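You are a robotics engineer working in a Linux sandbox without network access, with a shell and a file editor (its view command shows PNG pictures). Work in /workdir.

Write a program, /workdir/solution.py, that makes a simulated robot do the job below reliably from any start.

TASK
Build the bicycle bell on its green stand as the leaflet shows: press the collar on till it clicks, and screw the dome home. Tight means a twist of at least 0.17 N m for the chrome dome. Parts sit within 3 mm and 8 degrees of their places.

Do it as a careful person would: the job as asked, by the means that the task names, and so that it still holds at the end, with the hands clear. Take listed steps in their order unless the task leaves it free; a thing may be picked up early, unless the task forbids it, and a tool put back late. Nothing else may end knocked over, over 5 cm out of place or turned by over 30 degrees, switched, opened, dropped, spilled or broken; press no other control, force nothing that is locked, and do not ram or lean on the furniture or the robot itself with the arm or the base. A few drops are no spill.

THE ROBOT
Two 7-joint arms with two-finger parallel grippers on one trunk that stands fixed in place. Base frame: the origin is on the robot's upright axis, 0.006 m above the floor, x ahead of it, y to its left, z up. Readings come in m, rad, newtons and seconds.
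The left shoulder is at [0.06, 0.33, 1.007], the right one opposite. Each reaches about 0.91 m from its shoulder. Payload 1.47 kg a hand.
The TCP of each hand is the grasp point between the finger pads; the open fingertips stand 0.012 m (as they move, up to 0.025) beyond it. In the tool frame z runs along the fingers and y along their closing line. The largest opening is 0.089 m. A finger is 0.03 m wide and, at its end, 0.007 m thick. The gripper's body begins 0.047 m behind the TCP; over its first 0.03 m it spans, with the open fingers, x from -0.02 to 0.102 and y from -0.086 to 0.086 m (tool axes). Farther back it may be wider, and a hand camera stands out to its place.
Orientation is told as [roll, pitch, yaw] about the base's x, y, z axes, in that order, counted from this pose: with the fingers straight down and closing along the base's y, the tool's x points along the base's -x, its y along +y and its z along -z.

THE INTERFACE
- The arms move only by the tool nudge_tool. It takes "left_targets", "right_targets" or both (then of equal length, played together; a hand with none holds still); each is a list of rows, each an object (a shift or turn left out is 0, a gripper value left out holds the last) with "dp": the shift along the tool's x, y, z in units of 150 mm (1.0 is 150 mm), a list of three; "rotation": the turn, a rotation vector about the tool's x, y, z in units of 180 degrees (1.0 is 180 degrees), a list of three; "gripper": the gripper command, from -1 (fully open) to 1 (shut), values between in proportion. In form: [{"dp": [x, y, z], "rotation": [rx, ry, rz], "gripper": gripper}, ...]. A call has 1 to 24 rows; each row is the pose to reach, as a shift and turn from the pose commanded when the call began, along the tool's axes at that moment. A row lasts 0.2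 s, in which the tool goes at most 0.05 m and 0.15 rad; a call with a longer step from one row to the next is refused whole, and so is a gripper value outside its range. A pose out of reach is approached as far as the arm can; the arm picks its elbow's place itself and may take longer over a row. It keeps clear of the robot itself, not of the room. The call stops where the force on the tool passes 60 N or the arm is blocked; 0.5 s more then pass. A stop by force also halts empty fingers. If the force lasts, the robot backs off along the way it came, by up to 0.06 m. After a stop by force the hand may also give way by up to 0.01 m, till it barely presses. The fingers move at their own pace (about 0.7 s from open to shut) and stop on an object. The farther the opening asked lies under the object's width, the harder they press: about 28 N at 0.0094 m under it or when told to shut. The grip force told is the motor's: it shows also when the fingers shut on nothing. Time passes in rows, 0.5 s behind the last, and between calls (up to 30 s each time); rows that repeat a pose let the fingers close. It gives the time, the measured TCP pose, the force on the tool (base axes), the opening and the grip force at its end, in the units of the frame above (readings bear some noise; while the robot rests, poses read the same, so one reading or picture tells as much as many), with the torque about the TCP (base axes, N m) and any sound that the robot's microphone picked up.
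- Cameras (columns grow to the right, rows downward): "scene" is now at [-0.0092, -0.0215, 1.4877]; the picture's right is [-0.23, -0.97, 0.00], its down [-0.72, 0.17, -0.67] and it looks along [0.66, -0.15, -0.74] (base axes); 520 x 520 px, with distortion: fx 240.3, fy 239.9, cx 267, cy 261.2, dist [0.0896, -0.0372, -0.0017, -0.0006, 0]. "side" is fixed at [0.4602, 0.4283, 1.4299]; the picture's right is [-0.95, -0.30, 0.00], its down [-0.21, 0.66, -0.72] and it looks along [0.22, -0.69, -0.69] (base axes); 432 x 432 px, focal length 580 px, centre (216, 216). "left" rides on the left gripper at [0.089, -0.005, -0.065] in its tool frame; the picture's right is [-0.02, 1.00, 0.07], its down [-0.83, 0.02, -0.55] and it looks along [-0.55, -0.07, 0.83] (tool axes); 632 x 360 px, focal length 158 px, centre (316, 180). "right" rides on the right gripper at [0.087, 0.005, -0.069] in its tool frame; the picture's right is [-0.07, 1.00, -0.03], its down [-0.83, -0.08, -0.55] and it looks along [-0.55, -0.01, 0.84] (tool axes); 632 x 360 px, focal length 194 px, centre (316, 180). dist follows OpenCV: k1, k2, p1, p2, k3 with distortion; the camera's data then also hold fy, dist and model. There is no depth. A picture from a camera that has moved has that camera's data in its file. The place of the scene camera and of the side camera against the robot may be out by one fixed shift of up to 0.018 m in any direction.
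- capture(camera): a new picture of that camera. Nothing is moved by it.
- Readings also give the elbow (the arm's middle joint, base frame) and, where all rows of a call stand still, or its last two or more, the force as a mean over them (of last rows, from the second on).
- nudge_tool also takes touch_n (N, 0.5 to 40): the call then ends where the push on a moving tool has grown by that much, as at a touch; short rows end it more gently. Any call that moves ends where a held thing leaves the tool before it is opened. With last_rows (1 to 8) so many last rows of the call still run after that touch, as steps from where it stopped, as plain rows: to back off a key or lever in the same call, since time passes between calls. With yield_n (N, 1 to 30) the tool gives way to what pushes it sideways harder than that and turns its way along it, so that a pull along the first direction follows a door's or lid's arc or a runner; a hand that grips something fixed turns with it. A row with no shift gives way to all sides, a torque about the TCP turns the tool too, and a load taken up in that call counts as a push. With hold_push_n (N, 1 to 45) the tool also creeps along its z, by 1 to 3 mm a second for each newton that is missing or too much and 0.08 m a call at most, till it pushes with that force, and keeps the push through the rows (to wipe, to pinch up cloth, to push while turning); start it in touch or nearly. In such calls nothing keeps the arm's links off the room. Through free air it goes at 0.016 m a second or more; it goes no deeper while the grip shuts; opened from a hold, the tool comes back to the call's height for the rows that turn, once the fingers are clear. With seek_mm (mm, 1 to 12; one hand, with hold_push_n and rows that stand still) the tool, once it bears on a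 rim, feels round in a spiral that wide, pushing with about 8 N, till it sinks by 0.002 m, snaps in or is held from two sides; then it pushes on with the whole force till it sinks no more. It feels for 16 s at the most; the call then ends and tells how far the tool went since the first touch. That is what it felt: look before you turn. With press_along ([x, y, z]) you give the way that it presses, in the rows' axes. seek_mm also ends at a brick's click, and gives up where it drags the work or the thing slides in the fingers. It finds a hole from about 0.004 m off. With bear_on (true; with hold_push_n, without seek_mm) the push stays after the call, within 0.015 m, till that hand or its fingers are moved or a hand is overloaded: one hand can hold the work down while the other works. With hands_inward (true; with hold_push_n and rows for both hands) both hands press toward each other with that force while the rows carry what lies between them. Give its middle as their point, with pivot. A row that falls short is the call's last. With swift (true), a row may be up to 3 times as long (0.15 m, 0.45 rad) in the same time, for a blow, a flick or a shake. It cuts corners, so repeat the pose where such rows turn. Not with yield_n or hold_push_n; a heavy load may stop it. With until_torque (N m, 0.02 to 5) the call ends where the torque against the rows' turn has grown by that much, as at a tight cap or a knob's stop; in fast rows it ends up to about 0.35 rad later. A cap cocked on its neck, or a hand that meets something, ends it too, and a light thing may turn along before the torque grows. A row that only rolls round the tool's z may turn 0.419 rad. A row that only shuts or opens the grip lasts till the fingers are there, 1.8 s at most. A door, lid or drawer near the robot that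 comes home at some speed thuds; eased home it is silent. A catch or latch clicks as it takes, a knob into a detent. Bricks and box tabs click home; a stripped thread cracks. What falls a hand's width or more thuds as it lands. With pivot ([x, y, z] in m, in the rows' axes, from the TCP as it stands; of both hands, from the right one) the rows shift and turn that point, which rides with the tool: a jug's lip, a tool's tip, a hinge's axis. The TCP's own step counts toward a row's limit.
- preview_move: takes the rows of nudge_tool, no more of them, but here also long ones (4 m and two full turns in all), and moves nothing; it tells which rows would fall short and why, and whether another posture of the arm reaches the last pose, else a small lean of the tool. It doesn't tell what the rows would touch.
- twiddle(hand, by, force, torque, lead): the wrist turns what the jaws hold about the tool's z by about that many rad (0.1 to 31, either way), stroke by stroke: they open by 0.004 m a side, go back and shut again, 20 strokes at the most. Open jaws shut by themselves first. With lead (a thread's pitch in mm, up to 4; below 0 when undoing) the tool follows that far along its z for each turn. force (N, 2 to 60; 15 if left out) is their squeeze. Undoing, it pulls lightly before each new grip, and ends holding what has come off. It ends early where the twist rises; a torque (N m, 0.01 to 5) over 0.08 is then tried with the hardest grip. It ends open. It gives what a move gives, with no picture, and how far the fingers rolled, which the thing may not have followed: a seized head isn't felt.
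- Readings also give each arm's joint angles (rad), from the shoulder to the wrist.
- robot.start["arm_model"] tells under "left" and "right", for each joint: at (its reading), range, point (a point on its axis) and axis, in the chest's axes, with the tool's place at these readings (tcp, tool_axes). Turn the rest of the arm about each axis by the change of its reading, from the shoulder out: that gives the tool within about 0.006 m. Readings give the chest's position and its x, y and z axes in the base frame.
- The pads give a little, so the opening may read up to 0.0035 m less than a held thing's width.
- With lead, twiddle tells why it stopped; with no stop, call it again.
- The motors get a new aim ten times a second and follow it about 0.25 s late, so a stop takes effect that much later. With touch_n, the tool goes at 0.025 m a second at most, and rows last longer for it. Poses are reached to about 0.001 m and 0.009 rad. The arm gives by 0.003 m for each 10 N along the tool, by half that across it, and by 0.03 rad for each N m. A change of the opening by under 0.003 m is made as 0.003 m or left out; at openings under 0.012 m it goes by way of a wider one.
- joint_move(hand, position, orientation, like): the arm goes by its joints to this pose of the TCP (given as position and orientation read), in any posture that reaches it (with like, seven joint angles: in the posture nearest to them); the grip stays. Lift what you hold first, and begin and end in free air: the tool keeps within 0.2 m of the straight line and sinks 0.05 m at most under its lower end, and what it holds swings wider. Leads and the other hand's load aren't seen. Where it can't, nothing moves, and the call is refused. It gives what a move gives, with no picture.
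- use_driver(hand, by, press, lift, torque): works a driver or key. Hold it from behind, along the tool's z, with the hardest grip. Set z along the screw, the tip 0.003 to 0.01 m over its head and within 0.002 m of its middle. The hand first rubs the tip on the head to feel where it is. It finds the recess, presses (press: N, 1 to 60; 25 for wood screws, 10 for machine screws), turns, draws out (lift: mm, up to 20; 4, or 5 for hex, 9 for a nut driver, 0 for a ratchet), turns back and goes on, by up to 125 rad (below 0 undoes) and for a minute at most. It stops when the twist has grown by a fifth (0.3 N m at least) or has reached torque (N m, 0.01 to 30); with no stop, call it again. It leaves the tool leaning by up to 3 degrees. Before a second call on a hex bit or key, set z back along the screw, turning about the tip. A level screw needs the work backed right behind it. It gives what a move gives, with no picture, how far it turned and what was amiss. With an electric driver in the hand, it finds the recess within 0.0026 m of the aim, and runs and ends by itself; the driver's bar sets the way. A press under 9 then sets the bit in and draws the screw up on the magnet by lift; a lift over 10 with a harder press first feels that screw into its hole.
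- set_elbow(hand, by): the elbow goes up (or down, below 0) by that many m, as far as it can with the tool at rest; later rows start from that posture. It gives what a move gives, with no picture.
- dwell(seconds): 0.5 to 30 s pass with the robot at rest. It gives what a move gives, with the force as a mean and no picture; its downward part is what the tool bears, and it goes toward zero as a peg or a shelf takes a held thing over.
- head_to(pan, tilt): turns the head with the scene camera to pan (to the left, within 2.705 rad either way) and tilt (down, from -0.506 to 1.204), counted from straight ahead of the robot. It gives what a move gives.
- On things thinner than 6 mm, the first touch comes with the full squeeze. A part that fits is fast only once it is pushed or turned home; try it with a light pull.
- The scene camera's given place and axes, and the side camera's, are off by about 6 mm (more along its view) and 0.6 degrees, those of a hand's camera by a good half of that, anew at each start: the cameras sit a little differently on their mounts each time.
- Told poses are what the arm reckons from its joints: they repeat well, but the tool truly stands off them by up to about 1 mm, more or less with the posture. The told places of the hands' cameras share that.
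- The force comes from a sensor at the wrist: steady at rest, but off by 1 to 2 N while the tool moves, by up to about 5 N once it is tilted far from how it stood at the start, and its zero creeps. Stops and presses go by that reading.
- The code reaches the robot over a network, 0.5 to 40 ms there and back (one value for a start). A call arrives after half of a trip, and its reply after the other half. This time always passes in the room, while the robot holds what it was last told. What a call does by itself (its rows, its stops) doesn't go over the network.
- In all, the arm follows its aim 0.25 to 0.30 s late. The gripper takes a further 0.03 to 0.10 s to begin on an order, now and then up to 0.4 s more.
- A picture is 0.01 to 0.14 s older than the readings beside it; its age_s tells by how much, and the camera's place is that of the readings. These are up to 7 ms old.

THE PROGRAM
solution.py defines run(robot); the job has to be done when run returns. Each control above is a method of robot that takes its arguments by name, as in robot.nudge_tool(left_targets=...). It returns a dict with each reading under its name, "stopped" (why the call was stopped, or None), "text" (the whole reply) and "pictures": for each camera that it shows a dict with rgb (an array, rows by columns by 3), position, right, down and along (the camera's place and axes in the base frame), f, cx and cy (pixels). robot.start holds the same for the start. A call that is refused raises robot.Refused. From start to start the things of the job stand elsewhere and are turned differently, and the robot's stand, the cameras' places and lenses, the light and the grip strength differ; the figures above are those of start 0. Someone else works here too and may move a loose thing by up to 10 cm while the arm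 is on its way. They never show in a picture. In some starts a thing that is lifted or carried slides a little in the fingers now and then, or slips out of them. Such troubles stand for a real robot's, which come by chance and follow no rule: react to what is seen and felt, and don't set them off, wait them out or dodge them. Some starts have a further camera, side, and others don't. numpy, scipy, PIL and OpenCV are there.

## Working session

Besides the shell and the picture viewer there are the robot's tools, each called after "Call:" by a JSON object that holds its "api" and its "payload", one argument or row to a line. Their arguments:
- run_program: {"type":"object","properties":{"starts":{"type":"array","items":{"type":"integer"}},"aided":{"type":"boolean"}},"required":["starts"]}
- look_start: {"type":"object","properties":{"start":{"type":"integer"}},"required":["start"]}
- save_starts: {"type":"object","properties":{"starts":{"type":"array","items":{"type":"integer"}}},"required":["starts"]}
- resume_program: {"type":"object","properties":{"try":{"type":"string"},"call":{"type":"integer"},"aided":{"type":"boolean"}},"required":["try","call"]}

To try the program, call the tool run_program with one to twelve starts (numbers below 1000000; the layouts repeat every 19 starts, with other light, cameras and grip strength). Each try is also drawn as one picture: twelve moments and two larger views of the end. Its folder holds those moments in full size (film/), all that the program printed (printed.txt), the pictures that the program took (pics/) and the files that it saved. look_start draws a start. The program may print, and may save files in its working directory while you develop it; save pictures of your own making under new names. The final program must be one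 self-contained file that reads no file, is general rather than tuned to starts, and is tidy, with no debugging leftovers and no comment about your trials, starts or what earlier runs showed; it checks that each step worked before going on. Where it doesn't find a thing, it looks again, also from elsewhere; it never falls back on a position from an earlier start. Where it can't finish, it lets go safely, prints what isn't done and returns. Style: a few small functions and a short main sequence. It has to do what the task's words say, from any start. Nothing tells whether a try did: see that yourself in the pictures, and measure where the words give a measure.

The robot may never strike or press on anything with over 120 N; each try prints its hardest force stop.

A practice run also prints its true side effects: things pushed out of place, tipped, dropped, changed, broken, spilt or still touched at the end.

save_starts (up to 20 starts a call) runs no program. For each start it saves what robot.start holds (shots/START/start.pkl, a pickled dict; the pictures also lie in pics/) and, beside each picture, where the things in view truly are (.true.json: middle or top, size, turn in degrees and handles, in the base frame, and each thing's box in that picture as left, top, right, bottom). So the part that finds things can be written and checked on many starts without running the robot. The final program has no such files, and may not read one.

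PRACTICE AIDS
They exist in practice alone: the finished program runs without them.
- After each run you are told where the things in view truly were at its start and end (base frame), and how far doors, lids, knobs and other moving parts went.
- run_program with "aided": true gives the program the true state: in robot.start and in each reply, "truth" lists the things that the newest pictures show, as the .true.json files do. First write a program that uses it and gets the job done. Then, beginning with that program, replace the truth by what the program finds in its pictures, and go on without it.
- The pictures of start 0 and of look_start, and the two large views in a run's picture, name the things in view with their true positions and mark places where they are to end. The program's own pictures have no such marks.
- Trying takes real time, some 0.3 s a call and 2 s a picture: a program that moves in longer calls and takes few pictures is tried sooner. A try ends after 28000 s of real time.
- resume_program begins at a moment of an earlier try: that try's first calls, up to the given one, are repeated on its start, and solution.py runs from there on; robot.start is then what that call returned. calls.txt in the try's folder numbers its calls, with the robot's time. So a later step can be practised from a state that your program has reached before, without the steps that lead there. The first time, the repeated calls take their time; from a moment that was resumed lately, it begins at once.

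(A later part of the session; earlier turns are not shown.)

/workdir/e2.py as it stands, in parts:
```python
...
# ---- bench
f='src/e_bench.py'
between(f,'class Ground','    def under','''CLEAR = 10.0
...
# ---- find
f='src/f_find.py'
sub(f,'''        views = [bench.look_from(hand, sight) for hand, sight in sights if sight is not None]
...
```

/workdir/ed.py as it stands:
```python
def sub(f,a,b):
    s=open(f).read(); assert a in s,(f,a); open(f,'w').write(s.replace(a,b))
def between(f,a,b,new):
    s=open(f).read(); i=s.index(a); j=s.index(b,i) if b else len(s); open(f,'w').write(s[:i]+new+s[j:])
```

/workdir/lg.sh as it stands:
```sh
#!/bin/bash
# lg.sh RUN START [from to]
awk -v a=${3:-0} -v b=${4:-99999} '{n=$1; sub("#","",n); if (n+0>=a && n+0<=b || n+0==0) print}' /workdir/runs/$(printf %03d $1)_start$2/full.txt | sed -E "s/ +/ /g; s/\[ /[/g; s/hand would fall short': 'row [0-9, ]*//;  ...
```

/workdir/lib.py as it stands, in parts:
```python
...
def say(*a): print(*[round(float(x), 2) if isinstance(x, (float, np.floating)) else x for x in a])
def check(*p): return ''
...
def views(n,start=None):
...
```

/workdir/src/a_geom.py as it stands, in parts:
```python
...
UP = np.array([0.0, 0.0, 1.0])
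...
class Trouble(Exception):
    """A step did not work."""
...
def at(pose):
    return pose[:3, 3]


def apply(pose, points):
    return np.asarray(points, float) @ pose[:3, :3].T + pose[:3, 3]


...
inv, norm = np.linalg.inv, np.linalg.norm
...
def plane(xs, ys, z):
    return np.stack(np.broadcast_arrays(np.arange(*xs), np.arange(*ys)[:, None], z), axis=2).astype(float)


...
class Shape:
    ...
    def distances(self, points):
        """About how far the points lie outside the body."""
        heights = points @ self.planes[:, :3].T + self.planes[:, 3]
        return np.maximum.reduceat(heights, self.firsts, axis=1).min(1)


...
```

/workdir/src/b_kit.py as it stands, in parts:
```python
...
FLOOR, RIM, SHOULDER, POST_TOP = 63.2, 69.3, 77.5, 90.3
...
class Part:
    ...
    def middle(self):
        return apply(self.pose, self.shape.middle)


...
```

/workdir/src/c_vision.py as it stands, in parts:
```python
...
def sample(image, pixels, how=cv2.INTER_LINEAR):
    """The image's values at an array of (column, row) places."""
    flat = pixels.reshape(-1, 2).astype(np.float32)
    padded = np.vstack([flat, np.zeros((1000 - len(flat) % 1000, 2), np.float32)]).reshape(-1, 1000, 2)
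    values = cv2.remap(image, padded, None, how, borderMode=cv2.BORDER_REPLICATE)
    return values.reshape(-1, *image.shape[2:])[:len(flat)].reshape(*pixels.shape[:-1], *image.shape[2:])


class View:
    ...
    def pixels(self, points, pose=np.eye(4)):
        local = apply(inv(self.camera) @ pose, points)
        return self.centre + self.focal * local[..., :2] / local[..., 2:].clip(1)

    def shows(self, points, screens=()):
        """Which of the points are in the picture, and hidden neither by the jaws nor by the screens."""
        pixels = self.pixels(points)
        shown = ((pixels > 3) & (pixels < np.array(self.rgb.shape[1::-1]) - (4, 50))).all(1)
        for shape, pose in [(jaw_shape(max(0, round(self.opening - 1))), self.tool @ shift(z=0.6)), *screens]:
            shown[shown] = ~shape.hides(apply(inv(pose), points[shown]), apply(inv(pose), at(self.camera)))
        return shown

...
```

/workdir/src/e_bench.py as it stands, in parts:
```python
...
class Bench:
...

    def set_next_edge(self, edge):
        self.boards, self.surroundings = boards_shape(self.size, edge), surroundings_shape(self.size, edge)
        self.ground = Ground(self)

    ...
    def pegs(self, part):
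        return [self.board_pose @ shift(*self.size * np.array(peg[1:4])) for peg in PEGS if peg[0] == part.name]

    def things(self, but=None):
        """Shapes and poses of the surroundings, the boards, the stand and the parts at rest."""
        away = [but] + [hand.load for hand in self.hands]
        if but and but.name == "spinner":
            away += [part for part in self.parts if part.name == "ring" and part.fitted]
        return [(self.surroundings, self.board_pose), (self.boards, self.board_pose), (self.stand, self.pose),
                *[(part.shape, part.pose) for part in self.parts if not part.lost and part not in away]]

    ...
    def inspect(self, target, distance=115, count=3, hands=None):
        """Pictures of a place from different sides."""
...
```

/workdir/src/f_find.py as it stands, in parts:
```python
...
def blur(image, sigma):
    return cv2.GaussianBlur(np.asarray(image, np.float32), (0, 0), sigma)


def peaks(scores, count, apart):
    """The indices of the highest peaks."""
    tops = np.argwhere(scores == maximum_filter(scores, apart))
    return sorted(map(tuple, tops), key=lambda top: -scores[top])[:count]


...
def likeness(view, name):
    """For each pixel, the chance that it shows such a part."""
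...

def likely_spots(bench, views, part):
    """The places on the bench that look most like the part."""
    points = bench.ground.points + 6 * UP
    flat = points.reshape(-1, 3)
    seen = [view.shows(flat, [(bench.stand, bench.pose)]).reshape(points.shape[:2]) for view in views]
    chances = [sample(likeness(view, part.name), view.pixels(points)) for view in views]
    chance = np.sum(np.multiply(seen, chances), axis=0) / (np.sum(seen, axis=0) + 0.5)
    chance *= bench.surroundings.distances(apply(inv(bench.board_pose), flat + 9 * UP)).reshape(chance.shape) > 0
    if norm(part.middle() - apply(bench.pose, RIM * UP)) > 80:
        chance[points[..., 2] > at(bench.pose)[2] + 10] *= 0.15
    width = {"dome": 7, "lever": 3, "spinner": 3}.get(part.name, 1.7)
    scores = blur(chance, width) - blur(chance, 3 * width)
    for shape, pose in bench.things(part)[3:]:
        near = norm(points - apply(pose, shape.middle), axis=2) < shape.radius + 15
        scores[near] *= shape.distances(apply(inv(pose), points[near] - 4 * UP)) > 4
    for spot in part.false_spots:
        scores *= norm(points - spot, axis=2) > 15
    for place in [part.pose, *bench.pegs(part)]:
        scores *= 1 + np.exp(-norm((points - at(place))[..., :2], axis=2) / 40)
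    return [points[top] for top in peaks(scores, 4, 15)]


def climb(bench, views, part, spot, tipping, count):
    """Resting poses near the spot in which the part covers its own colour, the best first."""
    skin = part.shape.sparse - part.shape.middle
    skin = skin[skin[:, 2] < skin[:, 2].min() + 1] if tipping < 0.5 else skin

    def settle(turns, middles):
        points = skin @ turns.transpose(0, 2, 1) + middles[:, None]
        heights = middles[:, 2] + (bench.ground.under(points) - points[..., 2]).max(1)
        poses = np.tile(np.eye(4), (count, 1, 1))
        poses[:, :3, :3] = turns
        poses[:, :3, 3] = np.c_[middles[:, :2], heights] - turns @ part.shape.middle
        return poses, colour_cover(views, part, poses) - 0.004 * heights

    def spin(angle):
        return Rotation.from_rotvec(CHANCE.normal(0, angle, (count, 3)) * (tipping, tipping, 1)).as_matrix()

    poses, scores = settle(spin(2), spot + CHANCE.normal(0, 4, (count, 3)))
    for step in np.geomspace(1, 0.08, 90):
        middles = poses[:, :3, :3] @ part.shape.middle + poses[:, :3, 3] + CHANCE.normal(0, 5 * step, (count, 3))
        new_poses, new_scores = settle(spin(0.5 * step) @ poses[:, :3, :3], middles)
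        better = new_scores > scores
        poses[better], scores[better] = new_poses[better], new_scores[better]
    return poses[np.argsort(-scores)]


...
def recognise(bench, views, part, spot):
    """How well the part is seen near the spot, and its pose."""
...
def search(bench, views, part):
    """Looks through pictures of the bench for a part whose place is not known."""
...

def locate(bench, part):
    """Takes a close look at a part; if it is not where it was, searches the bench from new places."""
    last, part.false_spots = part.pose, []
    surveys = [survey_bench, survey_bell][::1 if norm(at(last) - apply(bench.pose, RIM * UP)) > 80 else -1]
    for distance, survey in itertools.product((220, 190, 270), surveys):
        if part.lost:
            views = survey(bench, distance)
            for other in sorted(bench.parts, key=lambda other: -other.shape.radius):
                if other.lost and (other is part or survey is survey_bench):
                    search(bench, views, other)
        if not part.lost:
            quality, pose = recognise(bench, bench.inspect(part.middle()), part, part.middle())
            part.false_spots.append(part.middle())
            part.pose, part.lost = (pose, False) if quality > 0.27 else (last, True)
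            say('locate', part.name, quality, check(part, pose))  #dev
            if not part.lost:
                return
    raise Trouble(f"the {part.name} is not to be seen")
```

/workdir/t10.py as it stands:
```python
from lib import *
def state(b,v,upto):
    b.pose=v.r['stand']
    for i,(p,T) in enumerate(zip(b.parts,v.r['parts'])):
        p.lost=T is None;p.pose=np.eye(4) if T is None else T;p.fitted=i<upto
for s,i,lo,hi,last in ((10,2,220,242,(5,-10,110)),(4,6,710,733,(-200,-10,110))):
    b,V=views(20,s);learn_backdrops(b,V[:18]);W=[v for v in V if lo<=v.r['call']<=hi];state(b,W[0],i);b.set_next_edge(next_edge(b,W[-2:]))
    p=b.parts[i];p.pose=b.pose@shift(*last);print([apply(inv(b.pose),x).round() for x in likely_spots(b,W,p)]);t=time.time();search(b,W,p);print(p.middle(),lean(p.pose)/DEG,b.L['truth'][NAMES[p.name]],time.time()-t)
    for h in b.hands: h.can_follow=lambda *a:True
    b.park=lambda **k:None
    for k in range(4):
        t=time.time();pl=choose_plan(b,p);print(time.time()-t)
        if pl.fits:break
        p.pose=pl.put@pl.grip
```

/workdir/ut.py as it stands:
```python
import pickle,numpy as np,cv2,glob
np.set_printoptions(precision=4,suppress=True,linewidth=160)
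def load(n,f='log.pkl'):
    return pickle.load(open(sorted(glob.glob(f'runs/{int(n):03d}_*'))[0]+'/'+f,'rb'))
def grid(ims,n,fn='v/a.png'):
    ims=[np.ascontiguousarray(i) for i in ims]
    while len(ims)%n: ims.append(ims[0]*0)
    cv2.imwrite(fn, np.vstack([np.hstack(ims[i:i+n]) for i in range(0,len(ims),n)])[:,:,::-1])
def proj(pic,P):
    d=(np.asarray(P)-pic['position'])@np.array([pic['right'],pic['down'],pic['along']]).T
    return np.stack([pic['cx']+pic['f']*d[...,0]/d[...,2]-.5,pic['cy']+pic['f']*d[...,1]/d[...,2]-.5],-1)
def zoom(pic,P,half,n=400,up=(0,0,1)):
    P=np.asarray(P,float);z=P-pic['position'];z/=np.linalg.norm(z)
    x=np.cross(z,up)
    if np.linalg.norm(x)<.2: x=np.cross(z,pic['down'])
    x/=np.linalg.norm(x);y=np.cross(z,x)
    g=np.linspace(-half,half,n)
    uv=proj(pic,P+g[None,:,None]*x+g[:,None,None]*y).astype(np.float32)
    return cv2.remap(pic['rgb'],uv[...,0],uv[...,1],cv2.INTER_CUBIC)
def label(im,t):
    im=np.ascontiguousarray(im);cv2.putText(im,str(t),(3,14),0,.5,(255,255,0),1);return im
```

View /workdir/start0/pics/000_side.png

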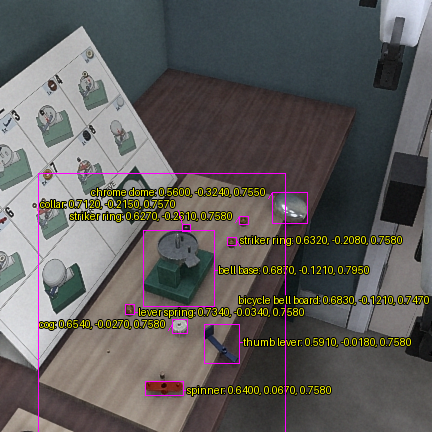

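```bash
cd /workdir && cat t8.py show.py sl.py tr.py st.py; ls runs; ./lg.sh 20 0 | head -120
```

```text
from lib import *
import sys
for s in [int(a) for a in sys.argv[1:]]:
    b,V=views(15,s);S=[v for v in V if 'survey' in v.tag];learn_wood(b,V[:18]);e=next_edge(b,S[-2:]);b.set_next_edge(e);print('start',s,'edge',e,b.size)
    it=iter([S[0:2],S[2:4],S[4:6]]);b.inspect=lambda *a:next(it)
    survey(b)
    for h in b.hands: h.can_follow=lambda *a:True
    for p in b.parts:
        t=time.time()
        try: pl=choose_plan(b,p)
        except Trouble as e: print(e);pl=None
        if pl and not pl.fits:
            p.pose=pl.put@pl.grip
            try: pl=choose_plan(b,p)
            except Trouble as e: print(e)
        print('   t %.1f'%(time.time()-t))
        p.pose=b.seat(p);p.fitted=True
# show.py RUN START from to [part] [half] : logged views with beliefs
from lib import *
import sys
a=sys.argv;b,V=views(a[1],a[2]);W=[v for v in V if int(a[3])<=v.r['call']<=int(a[4])]
ims=[]
for v in W:
    if len(a)>5:
        i=int(a[5]);p=b.parts[i];T=v.tool@v.r['grip'] if v.r['load']==i else v.r['parts'][i]
        if T is None: continue
        ims.append(label(draw(v,[(p.shape,T)] if len(a)<8 else [],apply(T,p.shape.middle),float(a[6]) if len(a)>6 else 35,360),f"{v.r['call']} {v.tag.split('/')[-1]}"))
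    else: ims.append(label(cv2.resize(v.rgb,None,fx=.8,fy=.8,interpolation=cv2.INTER_AREA),f"{v.r['call']} {v.hand.side} {v.tag.split('/')[-1]}"))
grid(ims,min(len(ims),4 if len(a)>5 else 3))
# sl.py RUN : in-hand true offsets (tool axes) at each look while holding
from lib import *
import sys
for s in starts(sys.argv[1]):
    try: b,V=views(sys.argv[1],s)
    except Exception: continue
    txt=open(f'runs/{int(sys.argv[1]):03d}_start{s}/full.txt').read().splitlines()
    lost=[(int(l.split()[0][1:]),l.split('row')[1].split()[0],'thud' in l) for l in txt if 'left the tool' in l and '#' in l]
    ev=[(c,f'LOST row {r} {"thud" if t else ""}') for c,r,t in lost];last=None
    for v in V:
        i=v.r['load']
        if i is None or not v.r['truth']: last=None;continue
        p=b.parts[i];m=apply(v.tool@v.r['grip'],p.shape.middle)
        T=[t for t in v.r['truth'] if t['name']==NAMES[p.name]]
        if not T: continue
        t=min(T,key=lambda t:norm(1000*np.array(t['centre'])-m));d=apply(inv(v.tool),1000*np.array(t['centre']))
        if last is None: last=d;ev.append((v.r['call'],f'\n  {p.name}@{v.r["call"]}'))
        else: ev.append((v.r['call'],f"{(d-last).round(0).astype(int)}t{t['tilt']}" if norm(d-last)>1.5 else '.'))
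    print('start',s,' '.join(e for c,e in sorted(ev)))
# tr.py RUN START [names]: changes of truth over the logged views
import pickle,glob,sys,numpy as np
L=pickle.load(open(glob.glob(f'/workdir/runs/{int(sys.argv[1]):03d}_start{sys.argv[2]}')[0]+'/log.pkl','rb'));last={}
for v in L['views']:
    for t in v['truth'] or []:
        n=t['name']
        if n=='striker ring' or len(sys.argv)>3 and not any(w in n for w in sys.argv[3:]): continue
        c=np.array([*t['centre'],t['yaw']/3000,t['tilt']/3000])*1000
        if n in last and abs(c-last[n]).max()>2.5: print(v['call'],n,c[:3].round(),t['yaw'],t['tilt'],'moved',(c-last[n])[:3].round(),'held' if v['load'] is not None else '')
        if n not in last or abs(c-last[n]).max()>2.5: last[n]=c
# python3 st.py RUN [call] > state snippet for resumed tries
import sys,pickle,glob,base64,numpy as np
L=pickle.load(open(sorted(glob.glob(f'/workdir/runs/{int(sys.argv[1]):03d}_*'))[0]+'/log.pkl','rb'))
s=dict(L['start']);s['pictures']={k:{a:b for a,b in p.items() if a!='rgb'} for k,p in s['pictures'].items()}
V=[v for v in L['views'] if len(sys.argv)<3 or v['call']<=int(sys.argv[2])+1][-1]
d=dict(start=s,errors=L['errors'],stand=V['stand'],board=V['board'],size=L['size'],parts=V['parts'])
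print(f'''
import base64,pickle
def restore(robot):
    d=pickle.loads(base64.b64decode({base64.b64encode(pickle.dumps(d))!r}))
    robot.start=d['start'];b=Bench(robot);b.set_kit(d['stand'],d['size']);b.board_pose=d['board']
    for h,e in zip(b.hands,d['errors']): h.mount_error,h.arm_error=e;h.rest()
    for p,T in zip(b.parts,d['parts']): p.pose=T
    return b
''')
002_start0
003_start0
004_start0
006_start0
007_start0
008_start0
009_start13
010_start13
011_start13
012_start13
013_start13
014_start13
015_start1
015_start11
015_start16
015_start17
015_start3
015_start5
015_start6
016_start13
018_start1
018_start13
019_start13
019_start3
020_start0
020_start10
020_start2
020_start3
020_start4
020_start7
020_start8
020_start9
#60 kit 0.72 [688.36 -121.64 747.58] [-0.24 -0.51 1.19] 1.05 14 [1.17 -4.41 -1.27 -0.06 -0.19 -0.3 0.02 -0.12 -0.12 -4.88 2.51 3.93 0.11 -0.01 0.09 -0.02 0.12 0.12]
#80 edge -273.0
#80 survey dome [0.44 0.08 0.29 0.06] [212.3 -105.7 -3.2] lean 18 | true d [-0.3 0.6 -0.6] tilt 19
#80 survey lever [0.58] [-99. -113.9 -0.1] lean 0 | true d [1.9 -1.7 -0.5] tilt 0
#80 survey spinner [0.7] [-183.1 -65.4 -0.2] lean 0 | true d [0.2 0.3 -0.5] tilt 0
#80 survey cog [0.56] [-90.8 -42.6 5.2] lean 0 | true d [-0.2 0.4 -0.2] tilt 0
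#80 survey collar [0.69] [90.8 32. 6.1] lean 0 | true d [-0. -0. -0.6] tilt 0
#80 survey spring [0.55] [-90.4 37.4 6.3] lean 0 | true d [0.2 1. -0.1] tilt 0
#80 survey ring [0.61] [90.4 -48.1 8.6] lean 0 | true d [-0.3 -0.7 -0.3] tilt 0
#80 survey ring [0.6] [144. -48.1 8.6] lean 0 | true d [-0.4 -0.3 -0.3] tilt 0
#91 locate lever 0.74 [-99.5 -114.3 -0.1] lean 0 | true d [2.2 -2.2 -0.5] tilt 0
#92 plan lever right FIT w 2.26 16.26 lean 0.0 0.0 ends 0.0 at [-2.1 -19.17 66.37] yaw 125.8 grip [0. 33.29 32.14] room 4
#98 hover 0.69 [0.02 -0.36 0. ]
#104 closed 2.5 2.26 [0.25 0.01 0.03] [-0.3 -0.1 0.4]
#107 lifted 2.5
#114 stand 0.6 [0.25 0.01] -0.16
#114 in hand [0.19 0.1 0.26 0.15 -0.11 -0.12] 0.47
#114 held [-1.7 -18.9 81. ] lean 1 | true d [-0.7 2.8 0.4] tilt 1
#119 lowered -0.82 [-0.07 0.07 -0.82] [-2.9 0.2 1. ]
#137 stand 0.7 [-0.25 0.15] 0.18
#137 review lever [0.64 0.65 0.64 0.35 0.26] [0.26 0.19 -0.04] -0.42 [-2.2 -18.9 66.3] lean 0 | true d [-0.6 3.2 0.1] tilt 0
#148 locate spring 0.46 [-90.7 37.2 6.3] lean 0 | true d [0.3 0.7 -0.1] tilt 0
#151 plan spring left FIT w 11.97 25.97 lean 12.0 12.0 ends 0.0 at [-2.1 -19.17 68.47] yaw 73.0 grip [-1.4 0. 28.69] room 3.03
#155 hover 0.45 [0.55 0.5 -0. ]
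#161 closed 12.0 11.97 [0.57 0.09 -0.42] [0.1 0.8 0.4]
#164 lifted 12.0
#170 stand 0.6 [0.11 -0.23] -0.05
#170 in hand [0.04 -0. 0.06 0. -0.01 0. ] 0.32
#170 held [-1.7 -19.7 80.8] lean 0 | true d [0.1 0.1 -0.7] tilt 0
#174 lowered 2.08 [0.48 0.08 2.08] [-0.2 1.3 2.1]
#192 stand 0.58 [-0.18 -0.02] -0.12
#192 lever [0.22 0.25 -0.04] -0.45
#192 review spring [0.42 0.38 0.26 0.17] [0.44 -0.51 -0.32] -0.51 [-1.6 -18.7 68.2] lean 0 | true d [0. 0.3 0. ] tilt 0
#204 locate cog 0.49 [-91.2 -42.6 5.2] lean 0 | true d [-0.2 -0.1 -0.2] tilt 0
#205 plan cog right FIT w 18.9 32.9 lean 0.0 0.0 ends 0.0 at [14.41 -0. 66.37] yaw 27.0 grip [-5. -0. 31.12] room 4
#211 hover 0.36 [0.48 -0.64 0. ]
#217 closed 19.3 18.9 [1. -0.24 0.1 ] [0.5 -1.7 0.4]
#220 lifted 19.3
#226 stand 0.64 [0.13 -0.13] 0.06
#226 in hand [0.16 -0.1 0.12 0.01 -0.49 0.03] 0.12
#226 held [13.4 -0.5 82.1] lean 1 | true d [-0.7 -0.1 0. ] tilt 1
#231 lowered 0.26 [0.2 0.49 0.26] [-0.2 0.6 1.8]
#249 stand 0.74 [-0.03 0.33] -0.03
#249 lever [0.34 0.11 -0.04] -0.62
#249 review cog [0.38 0.36 0.31 0.2 0.18] [-0.17 -0.08 0.03] 0.56 [14.2 -0.1 66.4] lean 1 | true d [0.1 -0.3 -0.3] tilt 0
#260 locate spinner 0.65 [-183.9 -65.3 -0.1] lean 0 | true d [0. -0.4 -0.5] tilt 0
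#263 plan spinner right FIT w 12.6 26.6 lean 0.0 0.0 ends 0.0 at [0. -0. 66.37] yaw 180.0 grip [0. 0. 35.79] room 2.22
#267 hover 0.67 [0.47 0.09 -0. ]
#273 closed 12.9 12.6 [-0.01 -0.34 -0.65] [-0.5 0.3 0.9]
#276 lifted 12.9
#282 stand 0.61 [0.22 -0.35] -0.08
#282 in hand [0.38 -0.16 0.48 -0.03 0.17 -0.06] 0.53
#282 held [-0.1 -0.1 98.5] lean 0 | true d [-0.4 -0.4 -0.1] tilt 0
#290 lowered -0.45 [-0.16 0.25 -0.45] [-1.9 3. 1.9]
#308 stand 0.74 [-0.05 0.29] 0.13
#308 lever [0.47 0.05 -0.04] -0.57
#308 review spinner [0.61 0.61 0.55 0.26 0.2 0.16 0.14 0.12 0.12 0.1 0.11] [0.13 0.19 -0.09] 0.83 [0.1 0.4 66.3] lean 0 | true d [0.2 -0.2 -0.9] tilt 0
#318 locate ring 0.67 [91. -48. 8.6] lean 0 | true d [-0.4 -0.1 -0.3] tilt 0
#319 plan ring right FIT w 14.07 28.07 lean 0.0 0.06 ends 0.06 at [-17.91 -0.07 81.52] yaw 0.83 grip [0. -0. 25.21] room 2.1
#323 hover 0.58 [0.07 -0.44 0. ]
#329 closed 14.3 14.07 [0. 0.43 0.09] [-0.1 0.1 0.5]
#332 lifted 14.3
#338 stand 0.64 [-0.13 -0.14] 0.09
#338 in hand [0.04 -0.08 0.05 -0. -0.04 0. ] 0.59
#338 held [-17.8 0.2 92.7] lean 0 | true d [-0.2 -0. -0.4] tilt 0
#342 lowered -0.57 [-0.33 0.14 -0.57] [-0.1 0.2 0.6]
#358 stand 0.71 [0.18 0.14] 0.03
#358 lever [0.38 0.15 -0.04] -0.74
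#358 spinner [-0.23 -0.08 -0.09] 0.57
#358 review ring [0.5 0.49 0.37] [-0.4 -0.05 -0.89] -0.37 [-18.7 -0.1 80.6] lean 1 | true d [0. -0. -0.4] tilt 3
#367 locate ring 0.62 [144.1 -48.3 8.6] lean 0 | true d [-0.2 -0.3 -0.3] tilt 0
#368 plan ring right FIT w 14.07 28.07 lean 0.0 0.06 ends 0.06 at [17.84 0.11 81.49] yaw 0.57 grip [0. -0. 25.21] room 1.9
#373 hover 0.58 [0.24 -0.81 -0. ]
#379 closed 14.0 14.07 [0.24 0.08 -0.31] [-0.2 0.3 0.7]
#382 lifted 14.0
#388 stand 0.64 [-0.11 -0.23] -0.07
#388 in hand [0.34 -0.08 0.3 -0. -0.11 0. ] 0.55
#388 held [18.7 0.1 91.5] lean 0 | true d [0.2 0.2 -0.2] tilt 0
#392 lowered -0.68 [0.85 -0.27 -0.68] [-0.3 0.3 1.2]
#408 stand 0.73 [0.05 0.09] -0.02
#408 lever [0.22 0.01 -0.04] -0.73
#408 spinner [-0.29 -0.12 -0.09] 0.69
#408 review ring [0.54 0.46 0.4 ] [-0.56 0.6 -0.17] -0.55 [17.3 0.9 81.3] lean 0 | true d [-0.7 -0. -1.1] tilt 0
#417 locate collar 0.71 [90.8 32. 6.1] lean 0 | true d [-0. -0.1 -0.7] tilt 0
#418 plan collar right FIT w 12.6 26.6 lean 0.0 0.0 ends 0.0 at [-0. 0. 81.6] yaw -180.0 grip [0. 0. 28.75] room 2.76
#423 hover 0.62 [0.38 0.2 -0. ]
#429 closed 12.9 12.6 [0.18 0.01 0.2 ] [-0.5 0.1 0.5]
#432 lifted 12.9
#438 stand 0.6 [0.18 -0.41] -0.02
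#438 in hand [0.05 0.04 0.06 0.01 0.02 -0. ] 0.49
#438 held [0.1 0.8 99. ] lean 1 | true d [-0.1 -0.2 0.4] tilt 1
#443 lowered 3.23 [-0.52 0.38 3.23] [-0.1 1. 0.3]
#460 stand 0.76 [-0.04 0.39] -0.08
#460 lever [0.33 0.06 -0.04] -0.33
#460 spinner [-0.23 -0.07 -0.09] 0.91
#460 review collar [0.56 0.55 0.32 0.34 0.29 0.23] [-0.25 0.2 0.85] -0.04 [-0.2 0.5 82.4] lean 1 | true d [0. 0.5 -0. ] tilt 0
 #468 nudge_tool row 8: touch {}
#468 touch 1.88 8.7 0.0
 #475 nudge_tool {'heard': 'snap'}
#475 pressed 35 True [-3.72 0.18 -7.02]
#489 stand 0.72 [-0.44 -0.04] -0.36
#489 lever [0.11 0.18 -0.04] -1.62
#489 spinner [-0.1 0.22 -0.09] -1.27
#489 review collar [0.54 0.52 0.32 0.26 0.21 0.19] [-0.01 -0.06 0.13] -0.36 [0.2 -0.2 81.7] lean 1 | true d [-0.2 -0.3 -0.3] tilt 0
#499 locate dome 0.46 [212.5 -106. -3.2] lean 20 | true d [0.1 0.2 -0.5] tilt 19
#500 plan dome right FIT w 61.96 75.96 lean 19.82 0.0 ends 0.0 at [-0. 0. 73.83] yaw 98.0 grip [0. -0. 21.61] room 2.66
#505 hover 0.35 [-0.14 -0.22 -0. ]
#511 closed 61.6 61.96 [0.26 0.42 -0.07] [-0.3 0.1 0.4]
#514 lifted 61.6
#520 stand 0.62 [-0.29 -0.02] 0.37
#520 in hand [0.07 0.02 0.17 -0.09 -0.55 0. ] 0.52
#520 held [-0. 0.3 98.5] lean 1 | true d [0.3 0.6 0.1] tilt 3
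 #527 nudge_tool row 5: touch {}
#527 lowered 3.26 [-0.05 -0.19 3.26] [-0.7 0.3 1.2]
#545 stand 0.71 [0.44 -0.11] -0.33
#545 review dome [0.52 0.54 0.54 0.24 0.2 0.2 0.15 0.15] [0.02 0.07 3.11] 1.68 [0.2 0.1 76.9] lean 1 | true d [-0.3 -0.2 -1.4] tilt 0
#553 stroke -0.51 [-3.9 0.3 4.2] 20.0 -90.16
#558 stroke -0.91 [-0.4 0. 3.1] 0.0 -90.16
#563 stroke -0.41 [-2.4 -0.1 3.9] 10.0 -90.21
#568 stroke -0.81 [-1. 0.6 3.1] 20.0 -90.27
```

```bash
cd /workdir && python3 sl.py 20 2>&1 | cut -c1-150; for s in 0 2 3 4 7 8 9 10; do grep -h "edge" runs/020_start$s/full.txt | tr '\n' ' '; echo; done
```

```text
start 0 
  lever@106 . . . 
  spring@163 . . . 
  cog@219 . . . 
  spinner@275 . . . 
  ring@331 . . . 
  ring@381 . . . 
  collar@431 . . . 
  dome@513 . . .
start 2 
start 3 
  lever@103 . LOST row 13 thud 
  lever@155 . . . 
  spring@207 . . . 
  cog@262 . . . 
  spinner@315 . . 
  spinner@357 . . 
  spinner@399 . .
start 4 
  lever@135 . [0 2 0]t0 [ 1  2 -1]t0 
  spring@191 . . . 
  cog@245 . LOST row 4  
  cog@301 . . . 
  spinner@355 . . 
  spinner@395 . [-1  1 -3]t0 [ 0  1 -3]t0 
  ring@449 . LOST row 12  
  ring@540 LOST row 8  
  ring@594 . . . 
  ring@649 . . . 
  collar@701 . LOST row 19 thud
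start 7 
  lever@102 . . 
  lever@139 . . . 
  spring@193 . LOST row 8 thud LOST row 24  
  spring@389 [ 0  0 30]t0 [-28 -62  15]t0 
  spring@454 [ 0  0 30]t0
start 8 
  lever@135 . . . 
  spring@190 . . . 
  cog@245 . . . 
  spinner@298 . LOST row 4  
  spinner@352 . . . 
  ring@410 . . . 
  ring@462 . . . 
  collar@516 . LOST row 7 thud 
  collar@568 . . . 
  collar@765 . .
start 9 
start 10 
  lever@105 . . . 
  spring@160 . . . 
  cog@212 . LOST row 16 
#80 edge -273.0 
#78 edge -279.0 
#79 edge -275.0 #132 edge -275.0 #449 edge -275.0 
#79 edge -283.0 #111 edge -283.0 #275 edge -282.0 #480 edge -283.0 #513 edge -283.0 #568 edge -283.0 #732 edge -282.0 
#78 edge -266.0 #219 edge -264.0 #246 edge -264.0 #274 edge -264.0 #301 edge -264.0 #349 edge -264.0 #431 edge -264.0 #480 edge -265.0 
#79 edge -268.0 #111 edge -268.0 #328 edge -267.0 #545 edge -268.0 

#80 edge -264.0 #241 edge -264.0 #274 edge -263.0 
```

```bash
cd /workdir && cat > t11.py <<'E'
# top-down mosaics of the bench in the kit frame for several starts
from lib import *
ims=[]
for r,s in ((20,0),(20,2),(20,3),(20,4),(20,7),(20,8),(20,9),(20,10),(15,1),(15,5),(15,11),(15,17)):
    b,V=views(r,s);P=apply(V[20].r['stand'],plane((-400,520,1.5),(-220,130,1.5),-12.5))[::-1]
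    st=[]
    for v in V[:24]:
        m=v.shows(P.reshape(-1,3),[(b.stand,V[20].r['stand'])]).reshape(P.shape[:2])
        st.append(np.ma.array(sample(v.rgb,v.pixels(P)),mask=np.repeat(~m[...,None],3,2)))
    im=np.ma.median(np.ma.stack(st),axis=0).filled(0).astype(np.uint8);im=(255*(im/255.)**.7).astype(np.uint8)
    for y in (-130,-150): im[int((130-y)/1.5),::6]=(255,255,0)
    ims.append(label(np.ascontiguousarray(im),str(s)))
grid(ims,3)
E
time python3 t11.py
```

```text
Traceback (most recent call last):
  File "/workdir/t11.py", line 5, in <module>
    b,V=views(r,s);P=apply(V[20].r['stand'],plane((-400,520,1.5),(-220,130,1.5),-12.5))[::-1]
                           ~^^^^
IndexError: list index out of range

real	0m35.906s
user	0m57.726s
sys	0m2.730s
```

```bash
cd /workdir && cat runs/020_start9/full.txt | cut -c1-250 | head -20; sed -i 's/(20,9),/(15,16),/' t11.py && python3 t11.py
```

```text
Traceback (most recent call last):
  File "solution.py", line 1380, in run
    try: _run(Spy(robot))
         ~~~~^^^^^^^^^^^^
  File "solution.py", line 1315, in run
    measure_kit(bench)
    ~~~~~~~~~~~^^^^^^^
  File "solution.py", line 772, in measure_kit
    views = [bench.look_from(hand, sight) for hand, sight in sights if sight is not None]
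             ~~~~~~~~~~~~~~~^^^^^^^^^^^^^
  File "solution.py", line 676, in look_from
    self.move(hand, pose)
    ~~~~~~~~~^^^^^^^^^^^^
  File "solution.py", line 641, in move
    raise Trouble(f"no way is free for the {hand.side} hand")
<run_path>.Trouble: no way is free for the right hand
```

View /workdir/v/a.png

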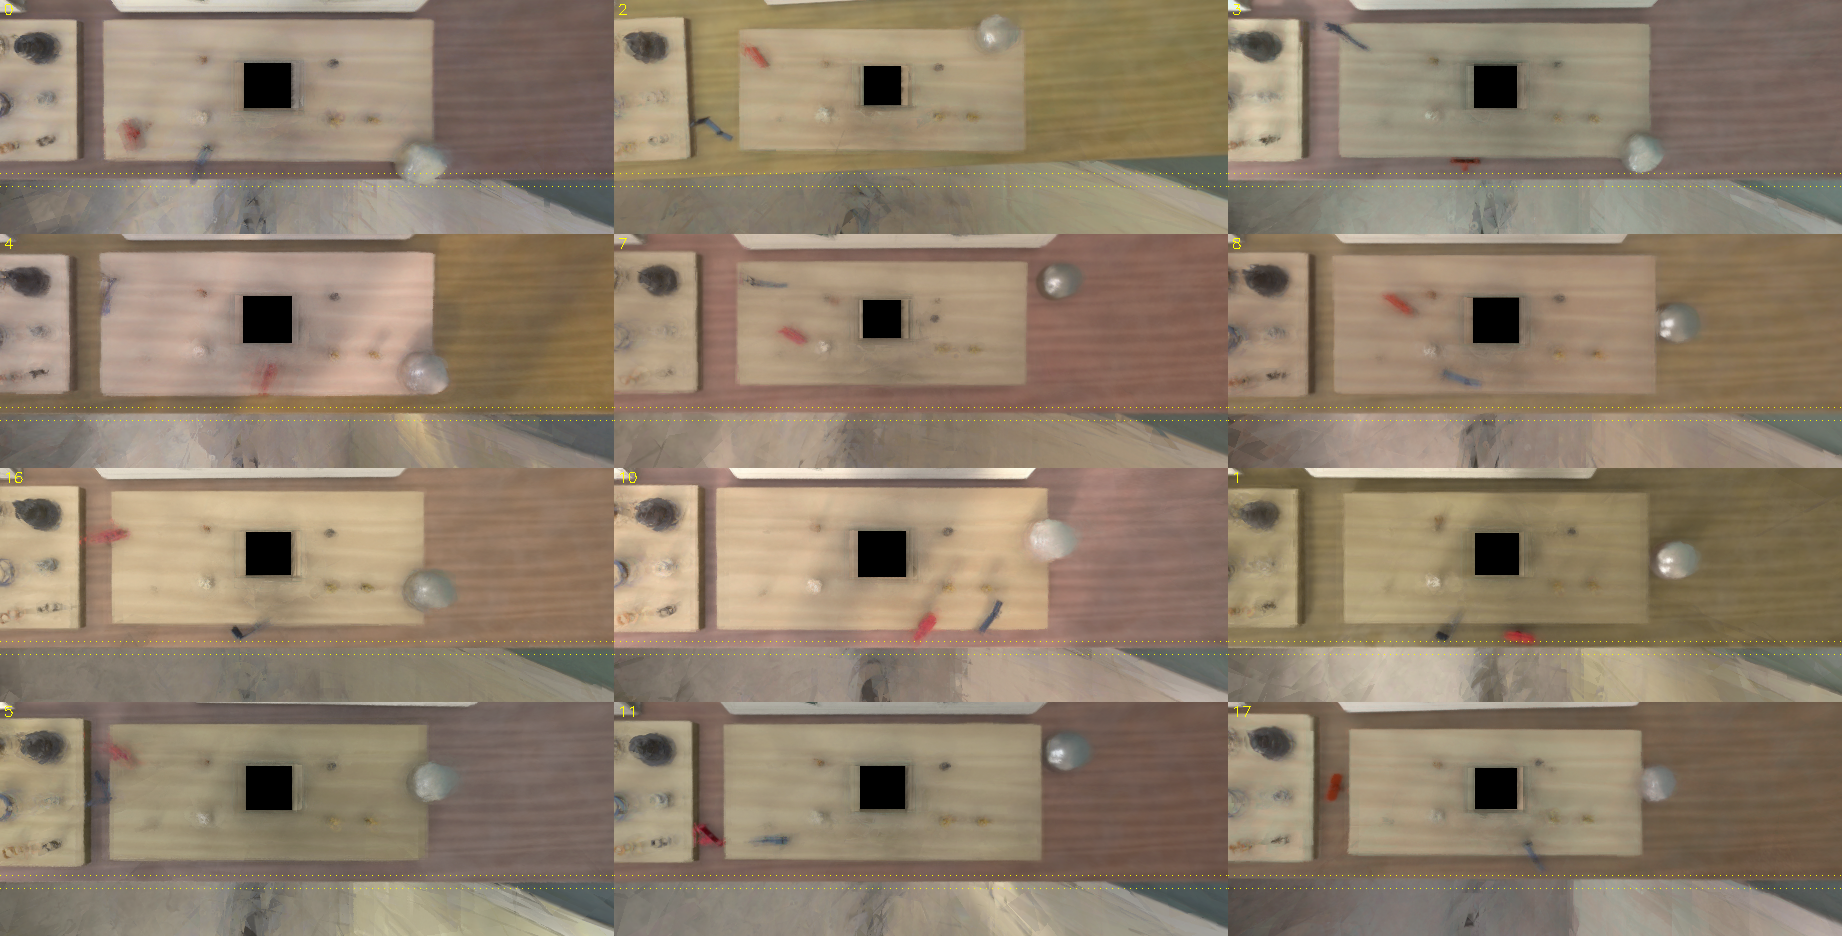

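```bash
cd /workdir && cat > e3.py <<'E'
from ed import *
f='src/f_find.py'
sub('src/e_bench.py','''    def set_next_edge(self, edge):
''','''    def set_next_edge(self, edge):
        self.next_edge = edge
''')
between(f,'def likely_spots','def climb','''def likely_spots(bench, views, part):
    """The places on the bench that look most like the part."""
    points = bench.ground.points + 6 * UP
    seen = [view.shows(points.reshape(-1, 3), bench.things()[1:3]).reshape(points.shape[:2]) for view in views]
    chances = [sample(likeness(view, part.name), view.pixels(points)) for view in views]
    chance = np.sum(np.multiply(seen, chances), axis=0) / (np.sum(seen, axis=0) + 0.5)
    if norm(part.middle() - apply(bench.pose, RIM * UP)) > 80:
        chance[points[..., 2] > at(bench.pose)[2] + 10] *= 0.15
    width = {"dome": 7, "lever": 3, "spinner": 3}.get(part.name, 1.7)
    x, y, _ = np.moveaxis(apply(inv(bench.board_pose), points), 2, 0)
    scores = (blur(chance, width) - blur(chance, 3 * width)) * (x > bench.next_edge - 8) * (y > -130) * (y < 112)
    for shape, pose in bench.things(part)[3:]:
        near = norm(points - apply(pose, shape.middle), axis=2) < shape.radius + 15
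        scores[near] *= shape.distances(apply(inv(pose), points[near] - 4 * UP)) > 4
    for spot in part.false_spots:
        scores *= norm(points - spot, axis=2) > 15
    for place in [part.pose, *bench.pegs(part)]:
        scores *= 1 + np.exp(-norm((points - at(place))[..., :2], axis=2) / 40)
    return [points[top] for top in peaks(scores, 4, 15)]


''')
between(f,'def locate',None,'''def confirm(bench, part, last_pose):
    """Takes a close look where the part seems to be, and tells whether it is there."""
    quality, pose = recognise(bench, bench.inspect(part.middle()), part, part.middle())
    say('confirm', part.name, quality, check(part, pose))  #dev
    part.false_spots.append(part.middle())
    part.pose, part.lost = (pose, False) if quality > 0.27 else (last_pose, True)
    return not part.lost


def locate(bench, part):
    """Finds the part's pose; if it is not where it was, searches the bench from new places."""
    last_pose, part.false_spots = part.pose, []
    if not part.lost and confirm(bench, part, last_pose):
        return
    surveys = [survey_bench, survey_bell][::1 if norm(at(last_pose) - apply(bench.pose, RIM * UP)) > 80 else -1]
    for distance, survey in itertools.product((220, 190, 270), surveys):
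        views = survey(bench, distance)
        for _ in range(3):
            for other in sorted(bench.parts, key=lambda other: -other.shape.radius):
                if other.lost and (other is part or survey is survey_bench):
                    search(bench, views, other)
            if part.lost:
                break
            if confirm(bench, part, last_pose):
                return
    raise Trouble(f"the {part.name} is not to be seen")
''')
E
python3 e3.py && time python3 t10.py
```

```text
[array([ 14., -14.,  73.]), array([34.,  8., 62.]), array([246.,   2.,  -7.]), array([176., 112.,  -7.])]
search cog [0.41 0.31 0.06 0.11] 
[ 622.27 -184.41  829.36] 41.62544881881776 [{'name': 'cog', 'centre': [0.621, -0.185, 0.829], 'size': [0.02, 0.02, 0.011], 'yaw': 35.0, 'tilt': 43, 'foot_top_z': [0.816, 0.842]}] 5.482135772705078
plan cog right interim w 19.01 33.01 tilt [53. 30.] ends 0 at [116. -16.   0.] yaw 105 grip [-16.  -0.  30.] room 0.43
31.905487775802612
plan cog right FIT w 19.01 33.01 tilt [-1.  0.] ends 0 at [14. -0. 67.] yaw 12 grip [-5. -0. 31.] room 4
3.187750816345215
[array([-242.,  -31.,   -7.]), array([-278.,  -19.,   -7.]), array([-278.,  -37.,   -7.]), array([-278.,  -79.,   -7.])]
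search collar [0.27 0.16 0.17 0.08] 
[627.   322.05 741.87] 62.574767680599535 [{'name': 'collar', 'centre': [0.626, 0.32, 0.741], 'size': [0.013, 0.012, 0.008], 'yaw': 1.0, 'tilt': 90, 'foot_top_z': [0.732, 0.75]}] 5.306929111480713
plan collar left interim w 12.75 17.75 tilt [ 41. -12.] ends 2 at [-138.  -15.    1.] yaw 60 grip [-4.  0. 29.] room 0.83
1.9401202201843262
plan collar left FIT w 12.75 26.75 tilt [-2.  0.] ends 0 at [-0. -0. 83.] yaw -180 grip [ 0.  0. 29.] room 4
1.1162474155426025
real	0m55.944s
user	1m33.501s
sys	0m2.082s
```

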